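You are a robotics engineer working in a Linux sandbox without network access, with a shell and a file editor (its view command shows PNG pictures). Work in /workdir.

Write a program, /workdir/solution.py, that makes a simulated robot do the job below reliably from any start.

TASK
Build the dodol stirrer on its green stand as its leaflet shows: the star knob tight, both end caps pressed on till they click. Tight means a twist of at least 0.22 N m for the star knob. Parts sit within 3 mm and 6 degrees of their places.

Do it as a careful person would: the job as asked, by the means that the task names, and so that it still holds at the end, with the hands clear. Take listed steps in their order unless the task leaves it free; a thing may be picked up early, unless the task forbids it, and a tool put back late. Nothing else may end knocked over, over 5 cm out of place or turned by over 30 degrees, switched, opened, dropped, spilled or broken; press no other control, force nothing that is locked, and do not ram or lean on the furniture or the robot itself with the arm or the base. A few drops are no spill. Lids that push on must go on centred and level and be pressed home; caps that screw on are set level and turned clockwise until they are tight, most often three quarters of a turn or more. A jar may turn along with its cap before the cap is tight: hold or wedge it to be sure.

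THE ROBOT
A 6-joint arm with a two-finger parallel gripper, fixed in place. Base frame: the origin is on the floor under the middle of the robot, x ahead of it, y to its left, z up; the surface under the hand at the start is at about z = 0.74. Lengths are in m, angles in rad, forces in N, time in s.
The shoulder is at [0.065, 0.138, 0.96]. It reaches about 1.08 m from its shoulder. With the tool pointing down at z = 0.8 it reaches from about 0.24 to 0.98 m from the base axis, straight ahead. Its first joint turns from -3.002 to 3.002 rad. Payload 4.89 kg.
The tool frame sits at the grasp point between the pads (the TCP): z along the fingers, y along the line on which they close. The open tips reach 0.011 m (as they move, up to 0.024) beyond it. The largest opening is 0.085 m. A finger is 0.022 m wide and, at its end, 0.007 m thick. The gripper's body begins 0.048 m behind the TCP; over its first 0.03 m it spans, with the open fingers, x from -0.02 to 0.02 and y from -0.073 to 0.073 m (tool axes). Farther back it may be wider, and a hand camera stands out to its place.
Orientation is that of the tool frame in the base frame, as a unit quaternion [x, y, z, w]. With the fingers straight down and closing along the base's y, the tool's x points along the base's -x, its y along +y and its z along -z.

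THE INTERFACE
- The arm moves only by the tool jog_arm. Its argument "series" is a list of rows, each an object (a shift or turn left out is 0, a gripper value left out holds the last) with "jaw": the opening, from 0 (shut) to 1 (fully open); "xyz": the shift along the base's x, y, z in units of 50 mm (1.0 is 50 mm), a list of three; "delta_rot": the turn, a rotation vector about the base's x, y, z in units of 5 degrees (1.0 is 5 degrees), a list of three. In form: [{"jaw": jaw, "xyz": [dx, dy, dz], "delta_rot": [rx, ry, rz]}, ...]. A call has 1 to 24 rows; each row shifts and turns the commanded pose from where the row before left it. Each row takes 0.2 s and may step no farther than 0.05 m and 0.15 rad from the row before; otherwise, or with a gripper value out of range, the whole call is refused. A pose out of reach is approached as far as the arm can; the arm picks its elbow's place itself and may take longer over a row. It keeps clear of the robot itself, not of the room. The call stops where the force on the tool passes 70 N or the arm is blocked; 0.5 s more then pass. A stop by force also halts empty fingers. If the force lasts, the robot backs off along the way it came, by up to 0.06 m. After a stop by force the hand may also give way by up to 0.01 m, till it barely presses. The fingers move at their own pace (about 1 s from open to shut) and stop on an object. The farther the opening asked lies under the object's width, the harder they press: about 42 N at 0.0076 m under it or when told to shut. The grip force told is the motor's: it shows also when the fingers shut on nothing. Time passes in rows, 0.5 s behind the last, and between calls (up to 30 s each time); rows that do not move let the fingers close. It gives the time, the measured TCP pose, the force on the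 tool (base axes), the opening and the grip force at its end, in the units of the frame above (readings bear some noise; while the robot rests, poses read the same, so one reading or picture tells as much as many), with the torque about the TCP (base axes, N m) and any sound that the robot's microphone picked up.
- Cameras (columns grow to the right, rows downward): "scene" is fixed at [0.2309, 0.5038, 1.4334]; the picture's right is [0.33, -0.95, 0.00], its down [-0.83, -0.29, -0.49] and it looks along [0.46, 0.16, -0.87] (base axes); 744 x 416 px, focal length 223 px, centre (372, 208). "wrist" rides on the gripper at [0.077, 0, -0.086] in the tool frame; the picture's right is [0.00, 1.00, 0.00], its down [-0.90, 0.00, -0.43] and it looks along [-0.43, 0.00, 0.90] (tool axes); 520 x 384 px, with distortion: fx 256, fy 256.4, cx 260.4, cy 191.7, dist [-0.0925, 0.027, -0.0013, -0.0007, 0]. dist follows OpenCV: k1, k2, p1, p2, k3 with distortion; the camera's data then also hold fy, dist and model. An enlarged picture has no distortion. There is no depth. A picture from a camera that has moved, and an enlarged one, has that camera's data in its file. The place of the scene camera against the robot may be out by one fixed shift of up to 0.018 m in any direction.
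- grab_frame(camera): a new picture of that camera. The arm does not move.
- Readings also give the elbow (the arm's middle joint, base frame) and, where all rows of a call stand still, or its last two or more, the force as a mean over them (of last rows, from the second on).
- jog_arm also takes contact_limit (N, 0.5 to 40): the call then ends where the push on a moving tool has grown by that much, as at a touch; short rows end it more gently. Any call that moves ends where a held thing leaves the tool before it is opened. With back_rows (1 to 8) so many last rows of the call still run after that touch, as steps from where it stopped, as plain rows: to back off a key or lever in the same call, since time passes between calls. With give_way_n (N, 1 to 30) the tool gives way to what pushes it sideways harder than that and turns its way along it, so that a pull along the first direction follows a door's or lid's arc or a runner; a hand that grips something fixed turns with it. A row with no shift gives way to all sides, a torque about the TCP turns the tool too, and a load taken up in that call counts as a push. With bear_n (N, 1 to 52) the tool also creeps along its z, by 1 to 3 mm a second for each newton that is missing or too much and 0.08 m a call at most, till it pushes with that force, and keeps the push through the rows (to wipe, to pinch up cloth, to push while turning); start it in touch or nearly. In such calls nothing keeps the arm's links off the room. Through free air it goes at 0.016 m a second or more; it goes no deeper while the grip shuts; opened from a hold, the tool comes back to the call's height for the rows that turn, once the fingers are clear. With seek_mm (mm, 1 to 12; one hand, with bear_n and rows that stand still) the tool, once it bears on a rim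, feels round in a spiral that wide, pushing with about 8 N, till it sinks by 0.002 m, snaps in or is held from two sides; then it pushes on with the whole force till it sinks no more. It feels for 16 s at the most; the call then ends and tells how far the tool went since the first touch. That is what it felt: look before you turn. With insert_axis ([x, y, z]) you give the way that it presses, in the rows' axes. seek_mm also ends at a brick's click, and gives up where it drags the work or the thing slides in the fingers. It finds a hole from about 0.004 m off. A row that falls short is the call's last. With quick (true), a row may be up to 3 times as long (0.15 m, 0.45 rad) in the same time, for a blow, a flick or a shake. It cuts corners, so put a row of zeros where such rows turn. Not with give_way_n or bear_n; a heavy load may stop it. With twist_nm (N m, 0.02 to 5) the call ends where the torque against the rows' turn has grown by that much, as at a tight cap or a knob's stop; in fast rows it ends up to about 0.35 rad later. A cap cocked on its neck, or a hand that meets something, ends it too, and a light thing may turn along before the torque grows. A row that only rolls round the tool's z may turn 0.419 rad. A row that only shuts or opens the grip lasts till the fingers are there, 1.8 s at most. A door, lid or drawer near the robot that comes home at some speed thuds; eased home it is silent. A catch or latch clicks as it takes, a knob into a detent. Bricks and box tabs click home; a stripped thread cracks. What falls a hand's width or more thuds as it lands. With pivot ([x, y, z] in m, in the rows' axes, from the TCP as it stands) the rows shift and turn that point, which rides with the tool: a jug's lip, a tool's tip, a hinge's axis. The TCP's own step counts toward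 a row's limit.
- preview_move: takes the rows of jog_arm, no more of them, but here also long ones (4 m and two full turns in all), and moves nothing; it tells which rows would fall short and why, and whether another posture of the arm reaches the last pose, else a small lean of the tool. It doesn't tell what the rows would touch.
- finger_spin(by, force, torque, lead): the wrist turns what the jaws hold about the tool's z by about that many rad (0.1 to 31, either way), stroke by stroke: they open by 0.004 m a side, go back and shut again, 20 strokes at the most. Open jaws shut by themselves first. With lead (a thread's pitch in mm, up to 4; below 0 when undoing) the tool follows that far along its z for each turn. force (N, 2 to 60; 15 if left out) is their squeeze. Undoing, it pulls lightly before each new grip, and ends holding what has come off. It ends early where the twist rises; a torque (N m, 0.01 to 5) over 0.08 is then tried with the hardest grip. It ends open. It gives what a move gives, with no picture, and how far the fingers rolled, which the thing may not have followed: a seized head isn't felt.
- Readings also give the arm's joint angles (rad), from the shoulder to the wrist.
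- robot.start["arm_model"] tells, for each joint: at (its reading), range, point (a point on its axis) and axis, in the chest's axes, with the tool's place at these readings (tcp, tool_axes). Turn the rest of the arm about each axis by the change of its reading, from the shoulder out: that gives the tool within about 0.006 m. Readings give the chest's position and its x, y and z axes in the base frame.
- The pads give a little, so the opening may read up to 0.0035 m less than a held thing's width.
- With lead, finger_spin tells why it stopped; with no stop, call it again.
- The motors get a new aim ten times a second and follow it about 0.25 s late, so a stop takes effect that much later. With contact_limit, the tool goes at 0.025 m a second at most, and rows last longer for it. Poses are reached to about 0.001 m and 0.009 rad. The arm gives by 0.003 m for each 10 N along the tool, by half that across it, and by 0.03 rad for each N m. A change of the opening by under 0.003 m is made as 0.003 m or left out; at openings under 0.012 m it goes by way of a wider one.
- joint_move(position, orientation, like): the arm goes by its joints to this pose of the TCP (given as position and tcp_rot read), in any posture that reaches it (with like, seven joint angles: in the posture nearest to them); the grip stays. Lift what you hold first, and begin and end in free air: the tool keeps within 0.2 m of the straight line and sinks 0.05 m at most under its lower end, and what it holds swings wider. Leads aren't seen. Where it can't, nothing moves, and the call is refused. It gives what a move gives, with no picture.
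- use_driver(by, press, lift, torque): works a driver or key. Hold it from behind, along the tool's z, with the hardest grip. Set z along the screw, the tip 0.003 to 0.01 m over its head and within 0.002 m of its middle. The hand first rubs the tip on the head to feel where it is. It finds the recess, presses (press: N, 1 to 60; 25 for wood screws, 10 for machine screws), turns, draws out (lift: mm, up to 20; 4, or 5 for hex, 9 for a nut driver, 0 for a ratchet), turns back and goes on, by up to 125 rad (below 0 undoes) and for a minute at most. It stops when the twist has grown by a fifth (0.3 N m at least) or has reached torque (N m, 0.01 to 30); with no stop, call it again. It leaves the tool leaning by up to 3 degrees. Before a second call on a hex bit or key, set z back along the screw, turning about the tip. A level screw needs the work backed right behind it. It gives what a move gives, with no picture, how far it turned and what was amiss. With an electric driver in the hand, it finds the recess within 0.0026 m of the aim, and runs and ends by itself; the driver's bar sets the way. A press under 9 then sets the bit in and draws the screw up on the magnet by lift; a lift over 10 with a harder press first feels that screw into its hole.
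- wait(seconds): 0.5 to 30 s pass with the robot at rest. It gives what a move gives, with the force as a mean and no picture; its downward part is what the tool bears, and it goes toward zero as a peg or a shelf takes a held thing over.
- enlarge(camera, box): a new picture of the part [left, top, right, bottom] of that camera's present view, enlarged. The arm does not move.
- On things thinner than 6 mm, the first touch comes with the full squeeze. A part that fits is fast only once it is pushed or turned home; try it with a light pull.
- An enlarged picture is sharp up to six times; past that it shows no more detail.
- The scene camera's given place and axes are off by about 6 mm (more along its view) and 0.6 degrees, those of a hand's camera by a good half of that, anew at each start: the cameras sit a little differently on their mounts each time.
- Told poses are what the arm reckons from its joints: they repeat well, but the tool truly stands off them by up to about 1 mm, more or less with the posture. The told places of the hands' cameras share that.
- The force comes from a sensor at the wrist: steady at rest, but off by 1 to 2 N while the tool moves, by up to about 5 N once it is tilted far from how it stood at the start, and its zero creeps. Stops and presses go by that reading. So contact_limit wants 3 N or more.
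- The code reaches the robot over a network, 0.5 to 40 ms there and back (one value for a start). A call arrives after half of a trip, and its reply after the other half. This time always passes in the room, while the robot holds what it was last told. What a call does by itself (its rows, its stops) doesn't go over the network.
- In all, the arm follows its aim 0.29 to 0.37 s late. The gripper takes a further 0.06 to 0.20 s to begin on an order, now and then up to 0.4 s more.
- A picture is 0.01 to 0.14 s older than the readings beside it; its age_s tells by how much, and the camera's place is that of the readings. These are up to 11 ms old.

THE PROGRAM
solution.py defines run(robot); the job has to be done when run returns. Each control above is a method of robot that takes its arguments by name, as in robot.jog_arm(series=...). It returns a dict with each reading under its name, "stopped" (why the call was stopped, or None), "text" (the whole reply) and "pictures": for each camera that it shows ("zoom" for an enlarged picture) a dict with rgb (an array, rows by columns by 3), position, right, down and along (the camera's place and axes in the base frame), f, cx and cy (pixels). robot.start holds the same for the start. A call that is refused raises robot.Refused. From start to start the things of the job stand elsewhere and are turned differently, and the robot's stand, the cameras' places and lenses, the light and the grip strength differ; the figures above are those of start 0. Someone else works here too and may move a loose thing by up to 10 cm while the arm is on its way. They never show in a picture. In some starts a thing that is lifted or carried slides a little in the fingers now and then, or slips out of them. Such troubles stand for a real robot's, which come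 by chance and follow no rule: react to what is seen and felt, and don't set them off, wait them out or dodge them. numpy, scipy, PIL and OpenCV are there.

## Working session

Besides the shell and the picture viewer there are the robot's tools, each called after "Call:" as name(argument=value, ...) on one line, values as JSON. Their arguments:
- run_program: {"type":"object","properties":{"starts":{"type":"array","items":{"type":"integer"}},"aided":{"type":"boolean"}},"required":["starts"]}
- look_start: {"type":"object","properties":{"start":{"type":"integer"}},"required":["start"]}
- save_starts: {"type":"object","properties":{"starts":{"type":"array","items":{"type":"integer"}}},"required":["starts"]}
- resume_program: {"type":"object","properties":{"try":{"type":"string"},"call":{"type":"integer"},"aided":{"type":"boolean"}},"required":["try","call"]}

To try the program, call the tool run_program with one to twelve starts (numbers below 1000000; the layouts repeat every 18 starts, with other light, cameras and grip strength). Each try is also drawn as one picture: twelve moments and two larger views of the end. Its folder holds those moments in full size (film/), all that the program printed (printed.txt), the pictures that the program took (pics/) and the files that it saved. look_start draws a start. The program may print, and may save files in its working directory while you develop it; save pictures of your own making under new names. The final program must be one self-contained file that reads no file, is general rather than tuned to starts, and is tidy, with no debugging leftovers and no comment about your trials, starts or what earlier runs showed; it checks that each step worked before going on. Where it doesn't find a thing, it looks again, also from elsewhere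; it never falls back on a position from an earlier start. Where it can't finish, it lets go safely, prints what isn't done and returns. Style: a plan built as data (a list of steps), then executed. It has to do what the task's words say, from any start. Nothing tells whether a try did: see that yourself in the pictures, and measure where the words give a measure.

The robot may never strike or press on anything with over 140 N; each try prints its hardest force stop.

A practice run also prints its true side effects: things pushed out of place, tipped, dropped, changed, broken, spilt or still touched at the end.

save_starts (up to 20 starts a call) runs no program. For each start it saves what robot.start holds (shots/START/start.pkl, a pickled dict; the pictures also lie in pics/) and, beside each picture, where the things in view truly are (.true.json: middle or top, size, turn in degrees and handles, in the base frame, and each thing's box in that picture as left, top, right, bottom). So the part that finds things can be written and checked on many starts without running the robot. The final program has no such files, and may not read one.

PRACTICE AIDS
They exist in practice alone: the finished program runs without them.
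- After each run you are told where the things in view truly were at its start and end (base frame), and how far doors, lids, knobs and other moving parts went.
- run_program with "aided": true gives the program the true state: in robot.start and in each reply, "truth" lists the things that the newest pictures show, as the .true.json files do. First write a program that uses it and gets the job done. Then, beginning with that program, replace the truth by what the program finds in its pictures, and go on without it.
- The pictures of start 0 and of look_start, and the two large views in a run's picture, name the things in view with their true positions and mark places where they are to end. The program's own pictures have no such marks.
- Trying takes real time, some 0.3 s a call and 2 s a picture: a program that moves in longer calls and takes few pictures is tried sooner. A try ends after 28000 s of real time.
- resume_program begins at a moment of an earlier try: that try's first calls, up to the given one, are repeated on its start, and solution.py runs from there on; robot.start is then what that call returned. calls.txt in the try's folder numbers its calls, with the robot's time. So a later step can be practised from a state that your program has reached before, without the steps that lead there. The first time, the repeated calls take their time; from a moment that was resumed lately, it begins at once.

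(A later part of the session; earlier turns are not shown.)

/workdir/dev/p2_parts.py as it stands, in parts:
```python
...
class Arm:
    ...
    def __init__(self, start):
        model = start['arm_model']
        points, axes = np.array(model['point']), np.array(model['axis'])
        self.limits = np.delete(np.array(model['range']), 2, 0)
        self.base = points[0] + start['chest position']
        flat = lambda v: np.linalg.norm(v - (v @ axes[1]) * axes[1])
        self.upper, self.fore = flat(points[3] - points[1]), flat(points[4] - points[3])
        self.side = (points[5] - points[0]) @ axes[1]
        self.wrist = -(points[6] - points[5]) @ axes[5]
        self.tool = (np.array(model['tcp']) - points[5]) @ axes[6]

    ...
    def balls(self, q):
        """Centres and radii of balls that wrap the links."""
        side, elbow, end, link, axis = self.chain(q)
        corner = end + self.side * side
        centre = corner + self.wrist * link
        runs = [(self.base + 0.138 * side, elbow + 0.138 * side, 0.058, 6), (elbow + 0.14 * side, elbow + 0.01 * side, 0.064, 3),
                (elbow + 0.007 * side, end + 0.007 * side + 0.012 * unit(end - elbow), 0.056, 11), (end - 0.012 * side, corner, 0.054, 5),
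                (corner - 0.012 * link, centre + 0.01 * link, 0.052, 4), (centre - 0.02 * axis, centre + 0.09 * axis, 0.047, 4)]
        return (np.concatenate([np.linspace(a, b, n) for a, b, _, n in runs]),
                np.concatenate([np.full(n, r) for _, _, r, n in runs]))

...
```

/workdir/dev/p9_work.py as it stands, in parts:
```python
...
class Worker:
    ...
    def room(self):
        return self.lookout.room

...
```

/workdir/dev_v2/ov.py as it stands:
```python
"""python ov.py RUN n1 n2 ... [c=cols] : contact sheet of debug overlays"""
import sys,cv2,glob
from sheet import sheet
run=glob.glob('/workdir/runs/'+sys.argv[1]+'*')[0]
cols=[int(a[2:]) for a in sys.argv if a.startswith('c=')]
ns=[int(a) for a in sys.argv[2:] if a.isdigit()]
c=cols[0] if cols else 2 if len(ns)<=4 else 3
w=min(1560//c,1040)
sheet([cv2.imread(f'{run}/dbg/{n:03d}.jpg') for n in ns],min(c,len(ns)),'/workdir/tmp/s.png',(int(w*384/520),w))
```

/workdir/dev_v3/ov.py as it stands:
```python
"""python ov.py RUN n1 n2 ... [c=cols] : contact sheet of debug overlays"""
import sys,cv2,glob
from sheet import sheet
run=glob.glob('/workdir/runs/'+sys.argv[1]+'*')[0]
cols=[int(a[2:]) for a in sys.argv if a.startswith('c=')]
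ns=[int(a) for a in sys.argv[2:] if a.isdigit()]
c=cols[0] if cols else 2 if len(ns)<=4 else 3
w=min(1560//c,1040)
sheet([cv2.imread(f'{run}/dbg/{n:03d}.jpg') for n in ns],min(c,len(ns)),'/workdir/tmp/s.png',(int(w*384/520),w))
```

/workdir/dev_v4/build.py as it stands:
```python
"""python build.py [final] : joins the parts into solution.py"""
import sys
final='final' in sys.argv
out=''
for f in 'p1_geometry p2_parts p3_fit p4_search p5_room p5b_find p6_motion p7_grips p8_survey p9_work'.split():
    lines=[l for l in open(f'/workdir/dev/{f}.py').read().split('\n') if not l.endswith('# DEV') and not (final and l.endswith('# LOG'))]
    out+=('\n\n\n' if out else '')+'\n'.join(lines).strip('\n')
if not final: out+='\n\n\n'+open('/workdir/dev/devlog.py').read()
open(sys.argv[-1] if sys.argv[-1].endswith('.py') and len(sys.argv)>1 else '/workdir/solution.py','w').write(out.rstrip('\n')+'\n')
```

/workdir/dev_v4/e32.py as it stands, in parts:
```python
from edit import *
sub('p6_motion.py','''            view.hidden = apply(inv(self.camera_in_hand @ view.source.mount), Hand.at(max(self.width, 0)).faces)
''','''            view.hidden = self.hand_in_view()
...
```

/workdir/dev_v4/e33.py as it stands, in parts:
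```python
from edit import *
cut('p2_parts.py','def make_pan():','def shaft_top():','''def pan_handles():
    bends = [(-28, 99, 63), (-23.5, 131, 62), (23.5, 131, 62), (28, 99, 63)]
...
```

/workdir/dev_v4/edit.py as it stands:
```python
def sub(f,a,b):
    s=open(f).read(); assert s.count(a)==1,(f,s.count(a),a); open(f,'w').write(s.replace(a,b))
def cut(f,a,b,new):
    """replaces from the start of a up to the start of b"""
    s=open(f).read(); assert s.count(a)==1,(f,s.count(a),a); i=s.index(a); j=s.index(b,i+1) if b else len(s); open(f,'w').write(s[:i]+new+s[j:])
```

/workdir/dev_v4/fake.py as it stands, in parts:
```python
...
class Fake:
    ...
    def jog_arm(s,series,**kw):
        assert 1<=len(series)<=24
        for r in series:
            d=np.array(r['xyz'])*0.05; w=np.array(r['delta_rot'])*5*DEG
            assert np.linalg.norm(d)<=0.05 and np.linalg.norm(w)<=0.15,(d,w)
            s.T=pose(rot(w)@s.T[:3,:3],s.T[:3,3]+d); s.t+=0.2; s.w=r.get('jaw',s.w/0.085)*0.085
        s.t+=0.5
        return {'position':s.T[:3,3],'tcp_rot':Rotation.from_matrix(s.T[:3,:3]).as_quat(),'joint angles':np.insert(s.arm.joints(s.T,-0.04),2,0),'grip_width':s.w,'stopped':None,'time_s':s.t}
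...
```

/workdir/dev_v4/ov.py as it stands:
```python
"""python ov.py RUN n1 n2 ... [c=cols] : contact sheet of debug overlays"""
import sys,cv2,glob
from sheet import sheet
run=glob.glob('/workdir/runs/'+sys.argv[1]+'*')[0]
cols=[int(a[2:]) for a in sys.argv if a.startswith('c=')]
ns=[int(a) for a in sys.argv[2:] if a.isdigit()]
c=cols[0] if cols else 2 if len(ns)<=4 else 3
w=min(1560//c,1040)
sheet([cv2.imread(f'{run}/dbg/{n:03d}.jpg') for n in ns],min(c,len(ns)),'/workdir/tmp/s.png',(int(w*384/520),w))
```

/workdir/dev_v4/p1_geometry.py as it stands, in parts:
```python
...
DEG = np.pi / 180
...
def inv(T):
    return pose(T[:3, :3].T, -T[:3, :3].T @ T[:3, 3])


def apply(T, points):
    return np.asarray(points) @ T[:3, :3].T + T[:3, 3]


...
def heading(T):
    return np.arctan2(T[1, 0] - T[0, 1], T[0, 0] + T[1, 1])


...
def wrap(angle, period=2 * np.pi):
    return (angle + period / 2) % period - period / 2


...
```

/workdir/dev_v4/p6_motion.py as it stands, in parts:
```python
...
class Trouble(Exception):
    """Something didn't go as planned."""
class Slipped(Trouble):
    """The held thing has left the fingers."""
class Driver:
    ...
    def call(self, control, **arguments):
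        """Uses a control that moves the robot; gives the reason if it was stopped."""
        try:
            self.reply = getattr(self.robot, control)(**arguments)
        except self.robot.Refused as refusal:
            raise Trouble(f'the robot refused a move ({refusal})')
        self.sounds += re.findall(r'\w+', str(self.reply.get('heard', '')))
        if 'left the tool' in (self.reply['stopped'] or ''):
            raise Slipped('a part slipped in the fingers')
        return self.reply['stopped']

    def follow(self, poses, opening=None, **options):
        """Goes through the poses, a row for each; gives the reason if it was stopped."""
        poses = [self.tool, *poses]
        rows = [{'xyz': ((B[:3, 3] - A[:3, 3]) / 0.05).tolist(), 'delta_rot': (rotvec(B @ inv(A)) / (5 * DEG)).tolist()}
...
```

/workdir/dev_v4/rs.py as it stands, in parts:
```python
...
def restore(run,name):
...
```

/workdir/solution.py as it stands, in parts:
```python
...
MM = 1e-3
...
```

```bash
cd /workdir/dev; python - <<'EOF'
from edit import *
sub('p2_parts.py',"        self.base = points[0] + start['chest position']\n","        self.base = points[0] + start['chest position']\n        self.padding = 0.0\n")
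sub('p2_parts.py',"np.concatenate([np.full(n, r) for _, _, r, n in runs]))","np.concatenate([np.full(n, r + self.padding) for _, _, r, n in runs]))")
sub('p6_motion.py',"""            raise Slipped('a part slipped in the fingers')
""","""            raise Slipped('a part slipped in the fingers')
        if 'leant on' in self.reply['text']:
            self.arm.padding = min(self.arm.padding + 6 * MM, 18 * MM)
            self.reply = self.robot.jog_arm(series=[{'xyz': [0, 0, 0.2]}] * 3)
            raise Trouble('the arm touched something')
""")
EOF
python build.py; ls -la ../solution.py; python -c "import ast;ast.parse(open('/workdir/solution.py').read())"; for r in 014_start18 014_start27 014_start30 014_start32 014_start26; do echo == $r; grep TROUBLE ../runs/$r/log.txt | cut -c1-150; tail -1 ../runs/$r/log.txt; done
```

```text
-rw-r--r-- 1 agent agent 134541 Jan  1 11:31 ../solution.py
== 014_start18
 340 TROUBLE pan the pan does not get to its place
 524 TROUBLE pan a part slipped in the fingers
 566 TROUBLE pan the pan is not to be found
1008 TROUBLE pan the pan does not get to its place
1302 TROUBLE pan the pan does not get to its place
1716 TROUBLE pan the pan does not get to its place
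1720 END
== 014_start27
 185 TROUBLE pan no steady view of the pan
 393 TROUBLE pan the pan does not get to its place
 421 TROUBLE pan no steady view of the pan
 594 TROUBLE pan the pan does not get to its place
1153 TROUBLE pan the pan does not get to its place
1218 TROUBLE pan no steady view of the pan
1221 END
== 014_start30
 220 TROUBLE pan no steady view of the pan
 462 TROUBLE pan a part slipped in the fingers
 806 TROUBLE pan the pan does not get to its place
 870 TROUBLE pan no steady view of the pan
1069 TROUBLE pan the pan does not get to its place
1349 TROUBLE pan no steady view of the pan
1353 END
== 014_start32
 243 TROUBLE pan no steady view of the pan
 434 TROUBLE pan the pan does not get to its place
 772 TROUBLE pan the pan does not get to its place
 971 TROUBLE pan the pan does not get to its place
1164 TROUBLE pan the pan does not get to its place
1325 TROUBLE pan no steady view of the pan
1328 END
== 014_start26
 414 TROUBLE pan a part slipped in the fingers
 687 TROUBLE pan the pan is not to be seen in its place
 956 TROUBLE pan the pan does not get to its place
1299 TROUBLE pan the pan does not get to its place
1503 TROUBLE pan no steady view of the pan
1622 TROUBLE pan no steady view of the pan
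1626 END
```

Call:
run_program(starts=[18,30,32,26,27,21], aided=true)

```text
start 18: the program ran to its end; ended at 1010 s after 603 calls; force stops 0; side effects: none; picture: runs/015_start18/film.png
truly, at the start (base frame, m): stirrer pan middle [0.135, 0.727, 0.776], turned 58.0 degrees; paddle shaft middle [0.76, 0.54, 0.813], turned -129.0 degrees; stirrer paddle middle [0.446, 0.652, 0.756], turned 52.0 degrees; stirrer paddle middle [0.391, 0.59, 0.756], turned 56.0 degrees; stirrer paddle middle [0.667, 0.166, 0.751], turned -84.0 degrees; gear arm middle [0.269, 0.336, 0.786], turned -128.0 degrees; brass bush middle [0.539, 0.434, 0.753], turned -137.0 degrees; large gear middle [0.434, 0.274, 0.756], turned 146.0 degrees; small gear middle [0.566, 0.56, 0.779], turned 169.0 degrees; crank middle [0.64, 0.358, 0.772], turned -110.0 degrees; star knob middle [0.471, 0.515, 0.763], turned -138.0 degrees; yellow end cap middle [0.817, 0.269, 0.748], turned 113.0 degrees; blue end cap middle [0.498, 0.395, 0.748], turned 77.0 degrees; stirrer parts board middle [0.651, 0.354, 0.769], turned -45.0 degrees
truly, at the end (base frame, m): stirrer pan middle [0.421, 0.612, 0.786], turned 136.0 degrees; paddle shaft middle [0.431, 0.601, 0.828], turned -50.0 degrees; stirrer paddle middle [0.453, 0.575, 0.789], turned -49.0 degrees; stirrer paddle middle [0.374, 0.603, 0.789], turned -170.0 degrees; gear arm middle [0.477, 0.556, 0.891], turned -45.0 degrees; large gear middle [0.421, 0.612, 0.881], turned -136.0 degrees; small gear middle [0.463, 0.569, 0.899], turned 150.0 degrees; crank middle [0.45, 0.546, 0.938], turned -120.0 degrees; star knob middle [0.521, 0.511, 0.872], turned -149.0 degrees; yellow end cap middle [0.421, 0.612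, 0.901], turned -158.0 degrees; blue end cap middle [0.464, 0.569, 0.936], turned 168.0 degrees; stirrer leaflet middle [0.554, 0.788, 0.873], turned -46.0 degrees; stirrer parts board middle [0.652, 0.355, 0.769], turned -45.0 degrees
sim 1010 s, real 1622 s, cpu 84 s, 399 MB, troubles 1

start 30: the program ran to its end; ended at 1090 s after 688 calls; force stops 0; side effects: none; picture: runs/015_start30/film.png
truly, at the start (base frame, m): stirrer pan middle [0.195, 0.808, 0.776], turned 140.0 degrees; paddle shaft middle [0.821, 0.406, 0.821], turned 128.0 degrees; stirrer paddle middle [0.795, 0.505, 0.746], turned -134.0 degrees; stirrer paddle middle [0.438, 0.537, 0.756], turned 96.0 degrees; stirrer paddle middle [0.497, 0.583, 0.756], turned 107.0 degrees; gear arm middle [0.323, 0.43, 0.786], turned 131.0 degrees; brass bush middle [0.766, 0.137, 0.751], turned 139.0 degrees; large gear middle [0.531, 0.186, 0.756], turned 18.0 degrees; small gear middle [0.494, 0.043, 0.769], turned -160.0 degrees; crank middle [0.75, 0.256, 0.772], turned -165.0 degrees; star knob middle [0.425, 0.316, 0.753], turned -151.0 degrees; yellow end cap middle [0.659, 0.497, 0.749], turned 46.0 degrees; blue end cap middle [0.52, 0.48, 0.758], turned 3.0 degrees
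truly, at the end (base frame, m): stirrer pan middle [0.456, 0.576, 0.786], turned 134.0 degrees; paddle shaft middle [0.466, 0.565, 0.828], turned -46.0 degrees; stirrer paddle middle [0.41, 0.564, 0.789], turned -166.0 degrees; stirrer paddle middle [0.469, 0.622, 0.789], turned -106.0 degrees; gear arm middle [0.512, 0.52, 0.891], turned -45.0 degrees; large gear middle [0.456, 0.576, 0.881], turned 134.0 degrees; small gear middle [0.499, 0.533, 0.899], turned 59.0 degrees; crank middle [0.485, 0.51, 0.938], turned -121.0 degrees; star knob middle [0.556, 0.476, 0.872], turned -141.0 degrees; yellow end cap middle [0.456, 0.576, 0.9], turned 90.0 degrees; blue end cap middle [0.499, 0.533, 0.936], turned -146.0 degrees; stirrer leaflet middle [0.611, 0.752, 0.873], turned -45.0 degrees; stirrer parts board middle [0.686, 0.318, 0.769], turned -45.0 degrees
sim 1090 s, real 1432 s, cpu 90 s, 401 MB, troubles 3

start 32: the program ran to its end; ended at 959 s after 596 calls; force stops 0; side effects: none; picture: runs/015_start32/film.png
truly, at the start (base frame, m): stirrer pan middle [0.182, 0.707, 0.776], turned -36.0 degrees; paddle shaft middle [0.856, 0.448, 0.821], turned -139.0 degrees; stirrer paddle middle [0.595, 0.631, 0.756], turned -58.0 degrees; stirrer paddle middle [0.658, 0.288, 0.754], turned -15.0 degrees; stirrer paddle middle [0.449, 0.597, 0.756], turned 90.0 degrees; gear arm middle [0.367, 0.417, 0.786], turned -57.0 degrees; brass bush middle [0.513, 0.157, 0.751], turned 160.0 degrees; large gear middle [0.601, 0.37, 0.759], turned -47.0 degrees; small gear middle [0.534, 0.071, 0.769], turned 7.0 degrees; crank middle [0.467, 0.241, 0.764], turned 121.0 degrees; star knob middle [0.507, 0.659, 0.763], turned -107.0 degrees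; yellow end cap middle [0.516, 0.433, 0.748], turned -165.0 degrees; blue end cap middle [0.524, 0.532, 0.758], turned -76.0 degrees
truly, at the end (base frame, m): stirrer pan middle [0.456, 0.646, 0.786], turned -46.0 degrees; paddle shaft middle [0.467, 0.636, 0.828], turned -45.0 degrees; stirrer paddle middle [0.469, 0.693, 0.789], turned -105.0 degrees; stirrer paddle middle [0.41, 0.634, 0.789], turned 15.0 degrees; gear arm middle [0.512, 0.59, 0.891], turned -45.0 degrees; large gear middle [0.457, 0.646, 0.881], turned 45.0 degrees; small gear middle [0.499, 0.603, 0.899], turned -33.0 degrees; crank middle [0.485, 0.581, 0.938], turned -122.0 degrees; star knob middle [0.556, 0.547, 0.872], turned -147.0 degrees; yellow end cap middle [0.457, 0.646, 0.9], turned -172.0 degrees; blue end cap middle [0.499, 0.603, 0.936], turned -67.0 degrees; stirrer leaflet middle [0.611, 0.823, 0.873], turned -45.0 degrees; stirrer parts board middle [0.733, 0.404, 0.769], turned -47.0 degrees
sim 958 s, real 1317 s, cpu 84 s, 495 MB, troubles 2

start 26: the program ran to its end; ended at 1016 s after 668 calls; force stops 0; side effects: none; picture: runs/015_start26/film.png
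truly, at the start (base frame, m): stirrer pan middle [0.643, 0.539, 0.776], turned -92.0 degrees; paddle shaft middle [0.89, -0.231, 0.821], turned 0.0 degrees; stirrer paddle middle [0.68, 0.001, 0.746], turned -76.0 degrees; stirrer paddle middle [0.731, -0.321, 0.746], turned 74.0 degrees; stirrer paddle middle [0.888, 0.048, 0.756], turned 152.0 degrees; gear arm middle [0.606, 0.251, 0.786], turned -122.0 degrees; brass bush middle [0.627, -0.007, 0.751], turned -49.0 degrees; large gear middle [0.519, -0.2, 0.751], turned 77.0 degrees; small gear middle [0.666, -0.138, 0.777], turned 159.0 degrees; crank middle [0.777, 0.034, 0.774], turned -119.0 degrees; star knob middle [0.742, -0.218, 0.761], turned -178.0 degrees; yellow end cap middle [0.541, 0.061, 0.748], turned 125.0 degrees; blue end cap middle [0.945, 0.126, 0.749], turned 87.0 degrees
truly, at the end (base frame, m): stirrer pan middle [0.831, 0.185, 0.786], turned -90.0 degrees; paddle shaft middle [0.831, 0.17, 0.828], turned -92.0 degrees; stirrer paddle middle [0.79, 0.21, 0.789], turned 148.0 degrees; stirrer paddle middle [0.873, 0.207, 0.789], turned -152.0 degrees; stirrer paddle middle [0.83, 0.137, 0.789], turned 90.0 degrees; gear arm middle [0.83, 0.106, 0.891], turned -90.0 degrees; large gear middle [0.831, 0.185, 0.881], turned 180.0 degrees; small gear middle [0.83, 0.124, 0.899], turned -164.0 degrees; crank middle [0.805, 0.117, 0.938], turned -164.0 degrees; star knob middle [0.83, 0.043, 0.872], turned 175.0 degrees; yellow end cap middle [0.831, 0.185, 0.9], turned 119.0 degrees; blue end cap middle [0.83, 0.124, 0.936], turned 91.0 degrees; stirrer leaflet middle [1.054, 0.215, 0.873], turned -90.0 degrees; stirrer parts board middle [0.81, -0.16, 0.769], turned -90.0 degrees
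sim 1016 s, real 1350 s, cpu 88 s, 436 MB, troubles 3

start 27: the program ran to its end; ended at 654 s after 618 calls; force stops 0; side effects: none; picture: runs/015_start27/film.png
truly, at the start (base frame, m): stirrer pan middle [0.171, 0.796, 0.776], turned -94.0 degrees; paddle shaft middle [0.864, 0.301, 0.786], turned -159.0 degrees; stirrer paddle middle [0.457, 0.615, 0.756], turned -43.0 degrees; stirrer paddle middle [0.477, 0.391, 0.75], turned 25.0 degrees; stirrer paddle middle [0.688, 0.298, 0.754], turned 114.0 degrees; gear arm middle [0.348, 0.527, 0.786], turned -49.0 degrees; brass bush middle [0.796, 0.245, 0.751], turned -47.0 degrees; large gear middle [0.573, 0.359, 0.759], turned -47.0 degrees; small gear middle [0.42, 0.327, 0.769], turned 120.0 degrees; crank middle [0.639, 0.467, 0.772], turned -4.0 degrees; star knob middle [0.319, 0.463, 0.753], turned -49.0 degrees; yellow end cap middle [0.507, 0.171, 0.748], turned 88.0 degrees; stirrer parts board middle [0.705, 0.393, 0.769], turned -47.0 degrees
truly, at the end (base frame, m): stirrer pan middle [0.457, 0.647, 0.786], turned -45.0 degrees; paddle shaft middle [0.864, 0.3, 0.786], turned -158.0 degrees; stirrer paddle middle [0.684, 0.489, 0.782], turned 133.0 degrees; stirrer paddle middle [0.477, 0.391, 0.75], turned 25.0 degrees; stirrer paddle middle [0.688, 0.298, 0.754], turned 114.0 degrees; gear arm middle [0.199, 0.557, 0.786], turned -90.0 degrees; brass bush middle [0.796, 0.245, 0.751], turned -47.0 degrees; large gear middle [0.573, 0.359, 0.759], turned -47.0 degrees; small gear middle [0.42, 0.327, 0.769], turned 120.0 degrees; crank middle [0.639, 0.467, 0.772], turned -4.0 degrees; star knob middle [0.319, 0.463, 0.753], turned -49.0 degrees; yellow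 end cap middle [0.507, 0.171, 0.748], turned 88.0 degrees; stirrer parts board middle [0.705, 0.393, 0.769], turned -47.0 degrees
Stopped: the fingers met something at the paddle shaft. Not done: paddle shaft, paddle, paddle, paddle, gear arm, star knob, brass bush, large gear, small gear, crank, yellow end cap, blue end cap
sim 654 s, real 895 s, cpu 181 s, 580 MB, troubles 6

start 21: the program ran to its end; ended at 878 s after 521 calls; force stops 0; side effects: none; picture: runs/015_start21/film.png
truly, at the start (base frame, m): stirrer pan middle [0.17, 0.585, 0.776], turned -150.0 degrees; paddle shaft middle [0.846, 0.352, 0.821], turned -33.0 degrees; stirrer paddle middle [0.526, 0.562, 0.782], turned -104.0 degrees; stirrer paddle middle [0.714, 0.369, 0.754], turned 28.0 degrees; stirrer paddle middle [0.636, 0.498, 0.757], turned -83.0 degrees; gear arm middle [0.334, 0.305, 0.786], turned -114.0 degrees; brass bush middle [0.506, 0.364, 0.753], turned -135.0 degrees; large gear middle [0.505, 0.218, 0.757], turned 176.0 degrees; small gear middle [0.715, 0.102, 0.769], turned 21.0 degrees; crank middle [0.612, 0.316, 0.772], turned 28.0 degrees; star knob middle [0.435, 0.557, 0.763], turned 141.0 degrees; yellow end cap middle [0.413, 0.481, 0.758], turned -98.0 degrees; blue end cap middle [0.74, 0.156, 0.748], turned -37.0 degrees
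truly, at the end (base frame, m): stirrer pan middle [0.456, 0.576, 0.786], turned -44.0 degrees; paddle shaft middle [0.466, 0.565, 0.828], turned -45.0 degrees; stirrer paddle middle [0.469, 0.623, 0.789], turned -106.0 degrees; stirrer paddle middle [0.409, 0.564, 0.789], turned 15.0 degrees; gear arm middle [0.512, 0.521, 0.891], turned -45.0 degrees; large gear middle [0.455, 0.576, 0.881], turned 135.0 degrees; small gear middle [0.499, 0.534, 0.899], turned 60.0 degrees; crank middle [0.486, 0.511, 0.938], turned -120.0 degrees; star knob middle [0.556, 0.476, 0.872], turned 88.0 degrees; yellow end cap middle [0.456, 0.576, 0.9], turned -119.0 degrees; blue end cap middle [0.499, 0.534, 0.936], turned 45.0 degrees; stirrer leaflet middle [0.576, 0.771, 0.873], turned -47.0 degrees; stirrer parts board middle [0.686, 0.318, 0.769], turned -45.0 degrees
sim 877 s, real 1272 s, cpu 75 s, 310 MB, troubles 0
```

```bash
cd /workdir/dev; for r in 18 30 32 26 27 21; do echo "== $r leant $(grep -c leant ../runs/015_start$r/replies.txt)"; grep -E "TROUBLE|SOUND" ../runs/015_start$r/log.txt | cut -c1-130; done; cat lg.sh; cat m8.py
```

```text
== 18 leant 0
 133 TROUBLE pan a part slipped in the fingers
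 961 SOUND snap
1004 SOUND snap
== 30 leant 0
 380 SOUND thud
 380 TROUBLE paddle a part slipped in the fingers
 813 TROUBLE small gear a part slipped in the fingers
 855 SOUND thud
 855 TROUBLE small gear a part slipped in the fingers
1044 SOUND snap
1083 SOUND snap
== 32 leant 0
 127 TROUBLE pan the blue end cap is not where it was seen
 411 TROUBLE paddle a part slipped in the fingers
 909 SOUND snap
 952 SOUND snap
== 26 leant 0
 285 TROUBLE paddle a part slipped in the fingers
 328 TROUBLE paddle the grip was bad at the paddle
 756 TROUBLE brass bush a part slipped in the fingers
 966 SOUND snap
1010 SOUND snap
== 27 leant 0
 289 TROUBLE paddle shaft the fingers met something at the paddle shaft
 333 TROUBLE paddle shaft the fingers met something at the paddle shaft
 429 TROUBLE paddle shaft the fingers met something at the paddle shaft
 520 TROUBLE paddle shaft the fingers met something at the paddle shaft
 611 TROUBLE paddle shaft the fingers met something at the paddle shaft
 651 TROUBLE paddle shaft the fingers met something at the paddle shaft
== 21 leant 0
 832 SOUND snap
 871 SOUND snap
#!/bin/bash
# lg.sh RUN FROM TO [pattern] : log lines between two sim times
awk -v a=$2 -v b=$3 '$1>=a && $1<=b' /workdir/runs/$1*/log.txt | grep -E "${4:-.}" | sed -E 's/stopped in row [0-9]*: //; s/; the commanded pose.*got//; s/ M \[[^]]*\]//; s/-0\.0 /0 /g; s/ 0\.0 / 0 /g; s/  +/ /g' | cut -c1-170
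from rs import *
w=restore('012_start41','end')
for t in w.D['truth']:
    if 'centre' in t:
        c=apply(inv(w.room.frame),t['centre'])/MM
        print(t['name'],c.round(1),np.array(t['size'])*1000,'yaw',round(t['yaw']-heading(w.room.frame)/DEG),t.get('tilt'))
for k in KINDS.values(): print(k.name,(np.ptp(k.shape.corners,axis=0)/MM).round(1),end='; ')
```

View /workdir/runs/015_start18/film.png

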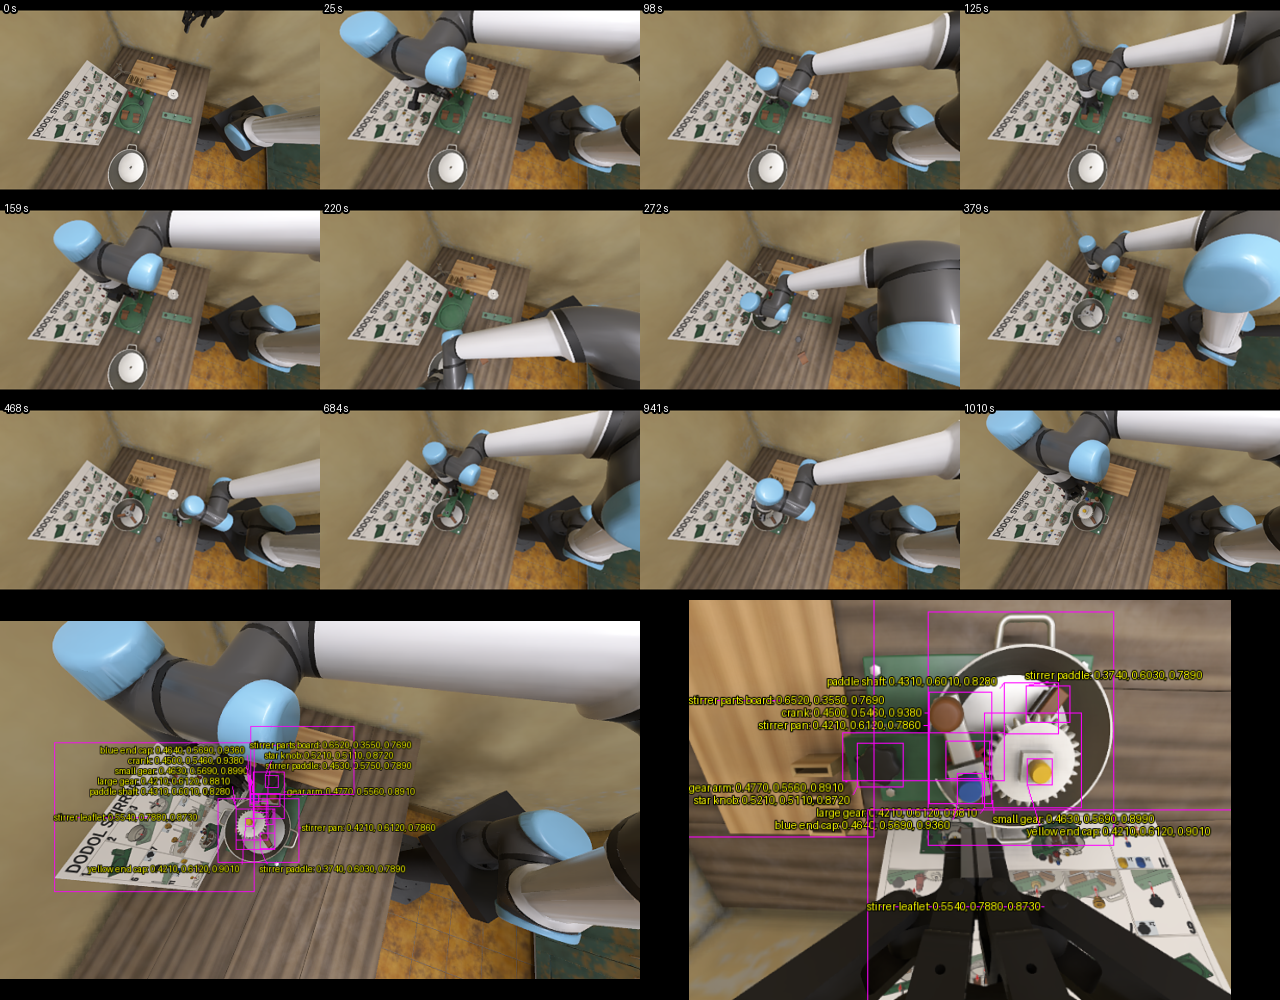

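```bash
cd /workdir/dev; cat > m8.py <<'EOF'
"""true end poses of aided runs, in the stand's frame"""
from rs import *
for run in sys.argv[1:]:
    w=restore(run,'end'); out=[]
    for t in w.D['truth']:
        if 'centre' in t and 'leaflet' not in t['name'] and 'board' not in t['name']:
            c=apply(inv(w.room.frame),t['centre'])/MM
            out.append('%s %.0f,%.0f,%.0f y%d t%s'%(t['name'].replace('stirrer ','')[:8],*c,round(wrap(t['yaw']-heading(w.room.frame)/DEG,360)),t.get('tilt')))
    print(run,' | '.join(out))
EOF
python m8.py 015_start18 015_start30 015_start32 015_start26 015_start21; ./lg.sh 015_start18 250 1010 "verify|home|parent paddle|parent large|parent small"
```

```text
015_start18 pan 1,-1,46 y-179 t0 | paddle s 15,-2,88 y-5 t0 | paddle -20,42,49 y-64 t0 | paddle 49,-4,49 y-4 t0 | paddle -26,-41,49 y-125 t0 | gear arm 80,-1,151 y0 t0 | brass bu 1,-1,117 y130 t0 | large ge 1,-1,141 y-91 t0 | small ge 61,-2,159 y-165 t0 | crank 68,-27,198 y-75 t1 | star kno 143,-2,132 y-104 t0 | yellow e 1,-1,161 y-113 t0 | blue end 61,-1,196 y-147 t0
015_start30 pan 0,-0,46 y179 t0 | paddle s 15,-1,88 y-1 t0 | paddle -24,-41,49 y-121 t0 | paddle 48,-2,49 y179 t0 | paddle -23,41,49 y-61 t0 | gear arm 79,-1,151 y0 t0 | brass bu 0,-0,117 y-107 t0 | large ge 0,-0,141 y179 t0 | small ge 61,-1,159 y104 t0 | crank 67,-27,198 y-76 t1 | star kno 142,-1,132 y-96 t0 | yellow e 0,-0,160 y135 t0 | blue end 61,-1,196 y-101 t0
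015_start32 pan 0,-1,46 y-1 t0 | paddle s 15,-0,88 y0 t0 | paddle -24,41,49 y-60 t0 | paddle -24,-42,49 y60 t0 | paddle 50,-1,49 y180 t0 | gear arm 79,-1,151 y0 t0 | brass bu 1,-0,117 y-85 t0 | large ge 1,-0,141 y90 t0 | small ge 61,-1,159 y12 t0 | crank 67,-27,198 y-77 t2 | star kno 141,-0,132 y-102 t0 | yellow e 1,-0,160 y-127 t0 | blue end 61,-1,196 y-22 t0
015_start26 pan 1,1,46 y0 t0 | paddle s 16,1,88 y-2 t0 | paddle -24,-40,49 y-122 t0 | paddle -21,43,49 y-62 t0 | paddle 49,0,49 y180 t0 | gear arm 80,0,151 y0 t0 | brass bu 1,1,117 y60 t0 | large ge 1,1,141 y-90 t0 | small ge 62,0,159 y-74 t0 | crank 69,-25,198 y-74 t2 | star kno 143,0,132 y-95 t0 | yellow e 1,1,160 y-151 t0 | blue end 62,0,196 y-179 t0
015_start21 pan 1,-0,46 y1 t0 | paddle s 16,-1,88 y0 t0 | paddle 49,-2,49 y179 t0 | paddle -23,42,49 y-61 t0 | paddle -24,-42,49 y60 t0 | gear arm 79,0,151 y0 t0 | brass bu 1,-0,117 y30 t0 | large ge 0,-1,141 y180 t0 | small ge 61,0,159 y105 t0 | crank 68,-25,198 y-75 t1 | star kno 142,-0,132 y133 t0 | yellow e 1,-0,160 y-74 t0 | blue end 61,0,196 y90 t0
 278 verify pan 0.82 (0 0.3 1.3 | 0 0.4 0.9) ERR -0 1 1 y-0 t0 #57
 311 verify paddle shaft 0.75 (-0.3 0.2 1.5 | 0 0.1 -0.1) ERR -1 1 1 y-0 t0 #66
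 311 parent paddle shaft 0.68 (-0.8 0.3 0 | 0 0 -0.0) ERR -2 1 0 y-0 t0 #67
 327 parent paddle shaft 0.66 (1.0 0.5 0 | 0 0 -0.1) ERR -1 1 0 y-0 t0 #72
 330 parent paddle shaft 0.65 (0.4 0.3 0 | 0 0 -0.0) ERR -0 2 0 y-0 t0 #74
 342 verify paddle 0.87 (0 0 0.1 | 0.2 -0.2 0.1) ERR 0 1 0 y-0 t0 #75
 342 parent paddle 0.81 (-0.2 -0.2 0 | 0 0 0.0) ERR 0 1 0 y-0 t0 #76
 387 parent paddle shaft 0.63 (-1.0 -0.7 0 | 0 0 0.4) ERR -1 0 0 y0 t0 #89
 390 parent paddle shaft 0.61 (-0.8 0.2 0 | 0 0 -0.3) ERR -1 0 0 y-0 t0 #91
 402 verify paddle 0.81 (-0.1 0 -0.6 | 0 -0.2 0.1) ERR -2 1 -1 y0 t0 #92
 402 parent paddle 0.76 (-0.6 0 0 | 0 0 0.0) ERR -2 0 0 y0 t0 #93
 447 parent paddle shaft 0.71 (0.7 0.2 0 | 0 0 0.1) ERR -1 1 0 y-0 t0 #106
 450 parent paddle shaft 0.69 (0.0 0.3 0 | 0 0.0 0.0) ERR -1 2 0 y-0 t0 #108
 462 verify paddle 0.85 (0.3 0.1 -0.6 | 0 -0.1 -0.4) ERR 0 1 -1 y-0 t0 #109
 462 parent paddle 0.82 (0.5 0.2 0 | 0 0 0.0) ERR 0 1 0 y-0 t0 #110
 491 verify gear arm 0.79 (0 -0.5 0.8 | 0.1 -0.1 0.2) ERR -1 1 1 y0 t0 #118
 541 verify star knob 0.92 (0.5 -0.3 0.4 | 0.2 0.1 49.8) ERR -0 1 1 y30 t0 #127
 711 verify star knob 0.87 (-0.3 -0.9 1.3 | 0.1 -0.1 46.4) ERR -1 1 1 y-30 t0 #129
 774 verify brass bush 0.93 (0.6 0.2 0.9 | 0.1 0.2 -0.2) ERR -1 1 1 y0 t0 #144
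 790 parent paddle shaft 0.51 (0.2 0.1 0 | 0 0 0.1) ERR -0 1 0 y0 t0 #150
 793 parent paddle shaft 0.36 (-0.3 0 0 | 0 0.0 -4.4) ERR -1 -0 0 y-4 t0 #152
 805 home -4.4
 809 verify large gear 0.82 (0.0 -1.0 0.4 | 0 0 -0.1) ERR -1 1 0 y-0 t0 #153
 809 parent large gear 0.8 (-0.1 -1.1 0 | 0 0.0 0.1) ERR -1 1 0 y-0 t0 #154
 835 home 0.16
 841 verify small gear 0.82 (-0.3 0.1 -0.4 | -0.2 0 -0.2) ERR -0 2 -0 y0 t0 #162
 841 parent small gear 0.79 (-0.4 0.1 0 | 0 0 0.1) ERR -0 2 -0 y0 t0 #163
 854 parent small gear 0.55 (-0.8 0.1 0 | 0 0.0 1.0) ERR -1 2 -0 y1 t0 #168
 857 parent small gear 0.69 (-0.2 -0.5 0 | 0 0 -0.0) ERR -1 1 -0 y1 t0 #170
 862 home 1.1
 869 verify crank 0.7 (0.4 -0.4 1.3 | 0.6 0.1 -0.8) ERR -2 1 2 y0 t-3 #171
 887 parent large gear 0.68 (-0.1 0.6 0 | 0 0.0 -0.1) ERR -1 1 0 y-0 t0 #177
 890 parent large gear 0.63 (-0.3 0.4 0 | 0 0.0 -0.0) ERR -1 2 0 y-0 t0 #179
 895 parent large gear 0.54 (-0.1 0.4 0 | 0 0.0 -0.0) ERR -1 2 0 y-0 t0 #181
 897 parent large gear 0.63 (0 -0.2 0 | 0 0.0 0.1) ERR -1 2 0 y-0 t0 #183
 951 verify yellow end cap 0.9 (0.6 -0.2 0.4 | -0.1 -0.1 0.1) ERR -1 1 -0 y-0 t0 #184
 996 verify blue end cap 0.93 (0.1 -0.3 0.8 | -0.1 -0.1 0.1) ERR -1 1 0 y0 t0 #193
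```

```bash
cd /workdir/dev; ./lg.sh 015_start27 0 660 "shaft|down|stock|blue"
```

```text
 27 found blue end cap 0.85 <298.3 174.4 9.3 h45.8 t2.5>
 27 found paddle shaft 0.54 <493.3 95.3 9.2 h-102.8 t53.8>
 77 confirm blue end cap 0.82 0.94 #8
 81 confirm paddle shaft 0.64 0.66 #10
 123 found paddle shaft 0.46 <-388.3 -500.8 64.3 h142.1 t108.3>
 130 confirm paddle shaft 0.47 0.47 #17
 134 confirm paddle shaft 0.27 0.26 #19
 134 found paddle shaft 0.47 <-219.4 -404.1 57.1 h56.7 t71.7>
 145 confirm paddle shaft 0.4 0.15 #20
 149 confirm paddle shaft 0.31 0.077 #21
 149 stock 22 missing [] mount [0.074 0.31 0.35] [1.2 2.8 1.1] walls 577.5 350.5
 166 down False [-0.46 -0.1 0.36]
 191 down False [-0.29 0 0.14]
 226 down False [0.19 -0.58 0.0]
 257 down False [0.55 -0.58 -0.1]
 276 pick paddle shaft 5.2 w 12.0 slant 82.5 to <-376.4 -266.0 8.6 h-44.9 t51.8> False
 283 observe paddle shaft 0.69 0.65 2.3 #52
 284 observe paddle shaft 0.69 0.64 1.9 #53
 288 down True [-4.9 1.1 23.7]
 289 TROUBLE paddle shaft the fingers met something at the paddle shaft
 313 confirm paddle shaft 0.65 0.67 #55
 313 found paddle shaft 0.28 <420.0 54.9 50.0 h71.9 t73.0>
 323 confirm paddle shaft 0.74 0.097 #57
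 323 stock 59 missing [] mount [0.074 0.31 0.35] [1.2 2.8 1.1] walls 577.5 350.5
 323 pick paddle shaft 5.2 w 12.0 slant 82.5 to <-376.4 -266.0 8.6 h-44.9 t51.8> False
 326 observe paddle shaft 0.69 0.64 1.5 #60
 327 observe paddle shaft 0.68 0.64 1.7 #61
 332 down True [-4.7 0.67 24.6]
 333 TROUBLE paddle shaft the fingers met something at the paddle shaft
 354 confirm paddle shaft 0.65 0.67 #62
 354 found paddle shaft 0.36 <149.6 181.3 83.2 h84.1 t100.2>
 362 confirm paddle shaft 0.17 0.15 #64
 382 found paddle shaft 0.46 <-463.8 -502.0 62.5 h144.0 t108.3>
 388 confirm paddle shaft 0.44 0.41 #65
 392 confirm paddle shaft 0.27 0.27 #67
 392 found paddle shaft 0.39 <-287.9 -405.5 54.6 h72.4 t71.7>
 402 confirm paddle shaft 0.32 0.32 #68
 405 confirm paddle shaft 0.28 0.09 #69
 405 found paddle shaft 0.28 <423.0 58.1 34.8 h52.3 t72.8>
 419 confirm paddle shaft 0.7 0.16 #70
 419 stock 72 missing [] mount [0.074 0.31 0.35] [1.2 2.8 1.1] walls 577.5 350.5
 419 pick paddle shaft 5.2 w 12.0 slant 82.5 to <-376.4 -266.0 8.6 h-44.9 t51.8> False
 423 observe paddle shaft 0.69 0.65 1.3 #73
 424 observe paddle shaft 0.67 0.63 1.2 #74
 428 down True [-4.8 -0.016 24.4]
 429 TROUBLE paddle shaft the fingers met something at the paddle shaft
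 449 confirm paddle shaft 0.65 0.67 #75
 471 found paddle shaft 0.43 <-313.8 -577.2 70.4 h158.4 t116.6>
 479 confirm paddle shaft 0.6 0.27 #77
 482 confirm paddle shaft 0.37 0.22 #79
 482 found paddle shaft 0.29 <-444.6 -413.3 30.7 h90.6 t71.3>
 491 confirm paddle shaft 0.45 0.41 #80
 495 confirm paddle shaft 0.31 0.15 #82
 495 found paddle shaft 0.29 <422.3 56.6 35.5 h53.9 t73.0>
 509 confirm paddle shaft 0.71 0.15 #83
 509 stock 85 missing [] mount [0.074 0.31 0.35] [1.2 2.8 1.1] walls 577.5 350.5
 509 pick paddle shaft 5.2 w 12.0 slant 82.5 to <-376.4 -266.0 8.6 h-44.9 t51.8> False
 514 observe paddle shaft 0.67 0.63 1.1 #86
 515 observe paddle shaft 0.69 0.64 1.1 #87
 519 down True [-4.4 -0.74 25.5]
 520 TROUBLE paddle shaft the fingers met something at the paddle shaft
 540 confirm paddle shaft 0.66 0.68 #88
 563 found paddle shaft 0.38 <-459.8 -574.2 68.4 h156.1 t116.8>
 572 confirm paddle shaft 0.4 0.14 #90
 576 confirm paddle shaft 0.28 0.13 #91
 576 found paddle shaft 0.45 <-239.6 -573.5 69.6 h154.5 t116.9>
 585 confirm paddle shaft 0.45 0.31 #92
 588 confirm paddle shaft 0.32 0.18 #94
 588 found paddle shaft 0.29 <421.2 53.9 37.9 h64.7 t73.0>
 602 confirm paddle shaft 0.71 0.18 #95
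 602 stock 97 missing [] mount [0.074 0.31 0.35] [1.2 2.8 1.1] walls 577.5 350.5
 602 pick paddle shaft 5.2 w 12.0 slant 82.5 to <-376.4 -266.0 8.6 h-44.9 t51.8> False
 605 observe paddle shaft 0.7 0.65 1.1 #98
 606 observe paddle shaft 0.71 0.67 1.4 #99
 610 down True [-4.9 0.27 24.4]
 611 TROUBLE paddle shaft the fingers met something at the paddle shaft
 632 confirm paddle shaft 0.65 0.66 #100
 632 found paddle shaft 0.32 <419.4 45.4 48.7 h75.0 t70.7>
 641 confirm paddle shaft 0.7 0.13 #102
 641 stock 104 missing [] mount [0.074 0.31 0.35] [1.2 2.8 1.1] walls 577.5 350.5
 641 pick paddle shaft 5.2 w 12.0 slant 82.5 to <-376.4 -266.0 8.6 h-44.9 t51.8> False
 644 observe paddle shaft 0.68 0.63 1.2 #105
 645 observe paddle shaft 0.71 0.66 1.4 #106
 649 down True [-4.2 0.75 25.0]
 651 TROUBLE paddle shaft the fingers met something at the paddle shaft
```

```bash
cd /workdir/dev; ./lg.sh 015_start18 786 812; python ov.py 015_start27 10 52 53 55 >/dev/null; cp /workdir/tmp/s.png /workdir/tmp/s2.png; python ov.py 015_start18 150 152
```

```text
 786 hold large gear 0.67 (-0.6 0.6 0.2 | -0.1 0.1 -0.0) or 0.77 (-1.1 0.6 1.3 | -0.2 0 -0.1) 26.8 ERR -0 0 1 y-0 t0 #148
 790 hold large gear 0.67 (-0.1 0.1 0.1 | 0.1 0 -0.1) or 0.73 (-0.5 0.2 1.1 | 0.1 -0.1 -0.1) 26.8 ERR -0 0 1 y-0 t0 #149
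 790 parent paddle shaft 0.51 (0.2 0.1 0 | 0 0 0.1) ERR -0 1 0 y0 t0 #150
 793 hold large gear 0.69 (-0.1 0.1 0.1 | 0.1 0 -0.0) or 0.74 (-0.4 0.1 0.9 | 0.1 -0.1 0.0) 26.8 ERR -0 0 2 y-0 t0 #151
 793 parent paddle shaft 0.36 (-0.3 0 0 | 0 0.0 -4.4) ERR -1 -0 0 y-4 t0 #152
 797 lower True [-1.4 -0.52 21.2] F [-0.8 -1.5 -0.2] w 26.8
 802 work 6 None [-1.5 -0.37 1.6] F [-3.0 -3.8 3.1] w 26.8
 805 home -4.4
 809 verify large gear 0.82 (0.0 -1.0 0.4 | 0 0 -0.1) ERR -1 1 0 y-0 t0 #153
 809 parent large gear 0.8 (-0.1 -1.1 0 | 0 0.0 0.1) ERR -1 1 0 y-0 t0 #154
 809 pick small gear 1.1 w 24.0 slant 7.5 to <60.1 -0.2 130.0 h15.2 t0.0> True
```

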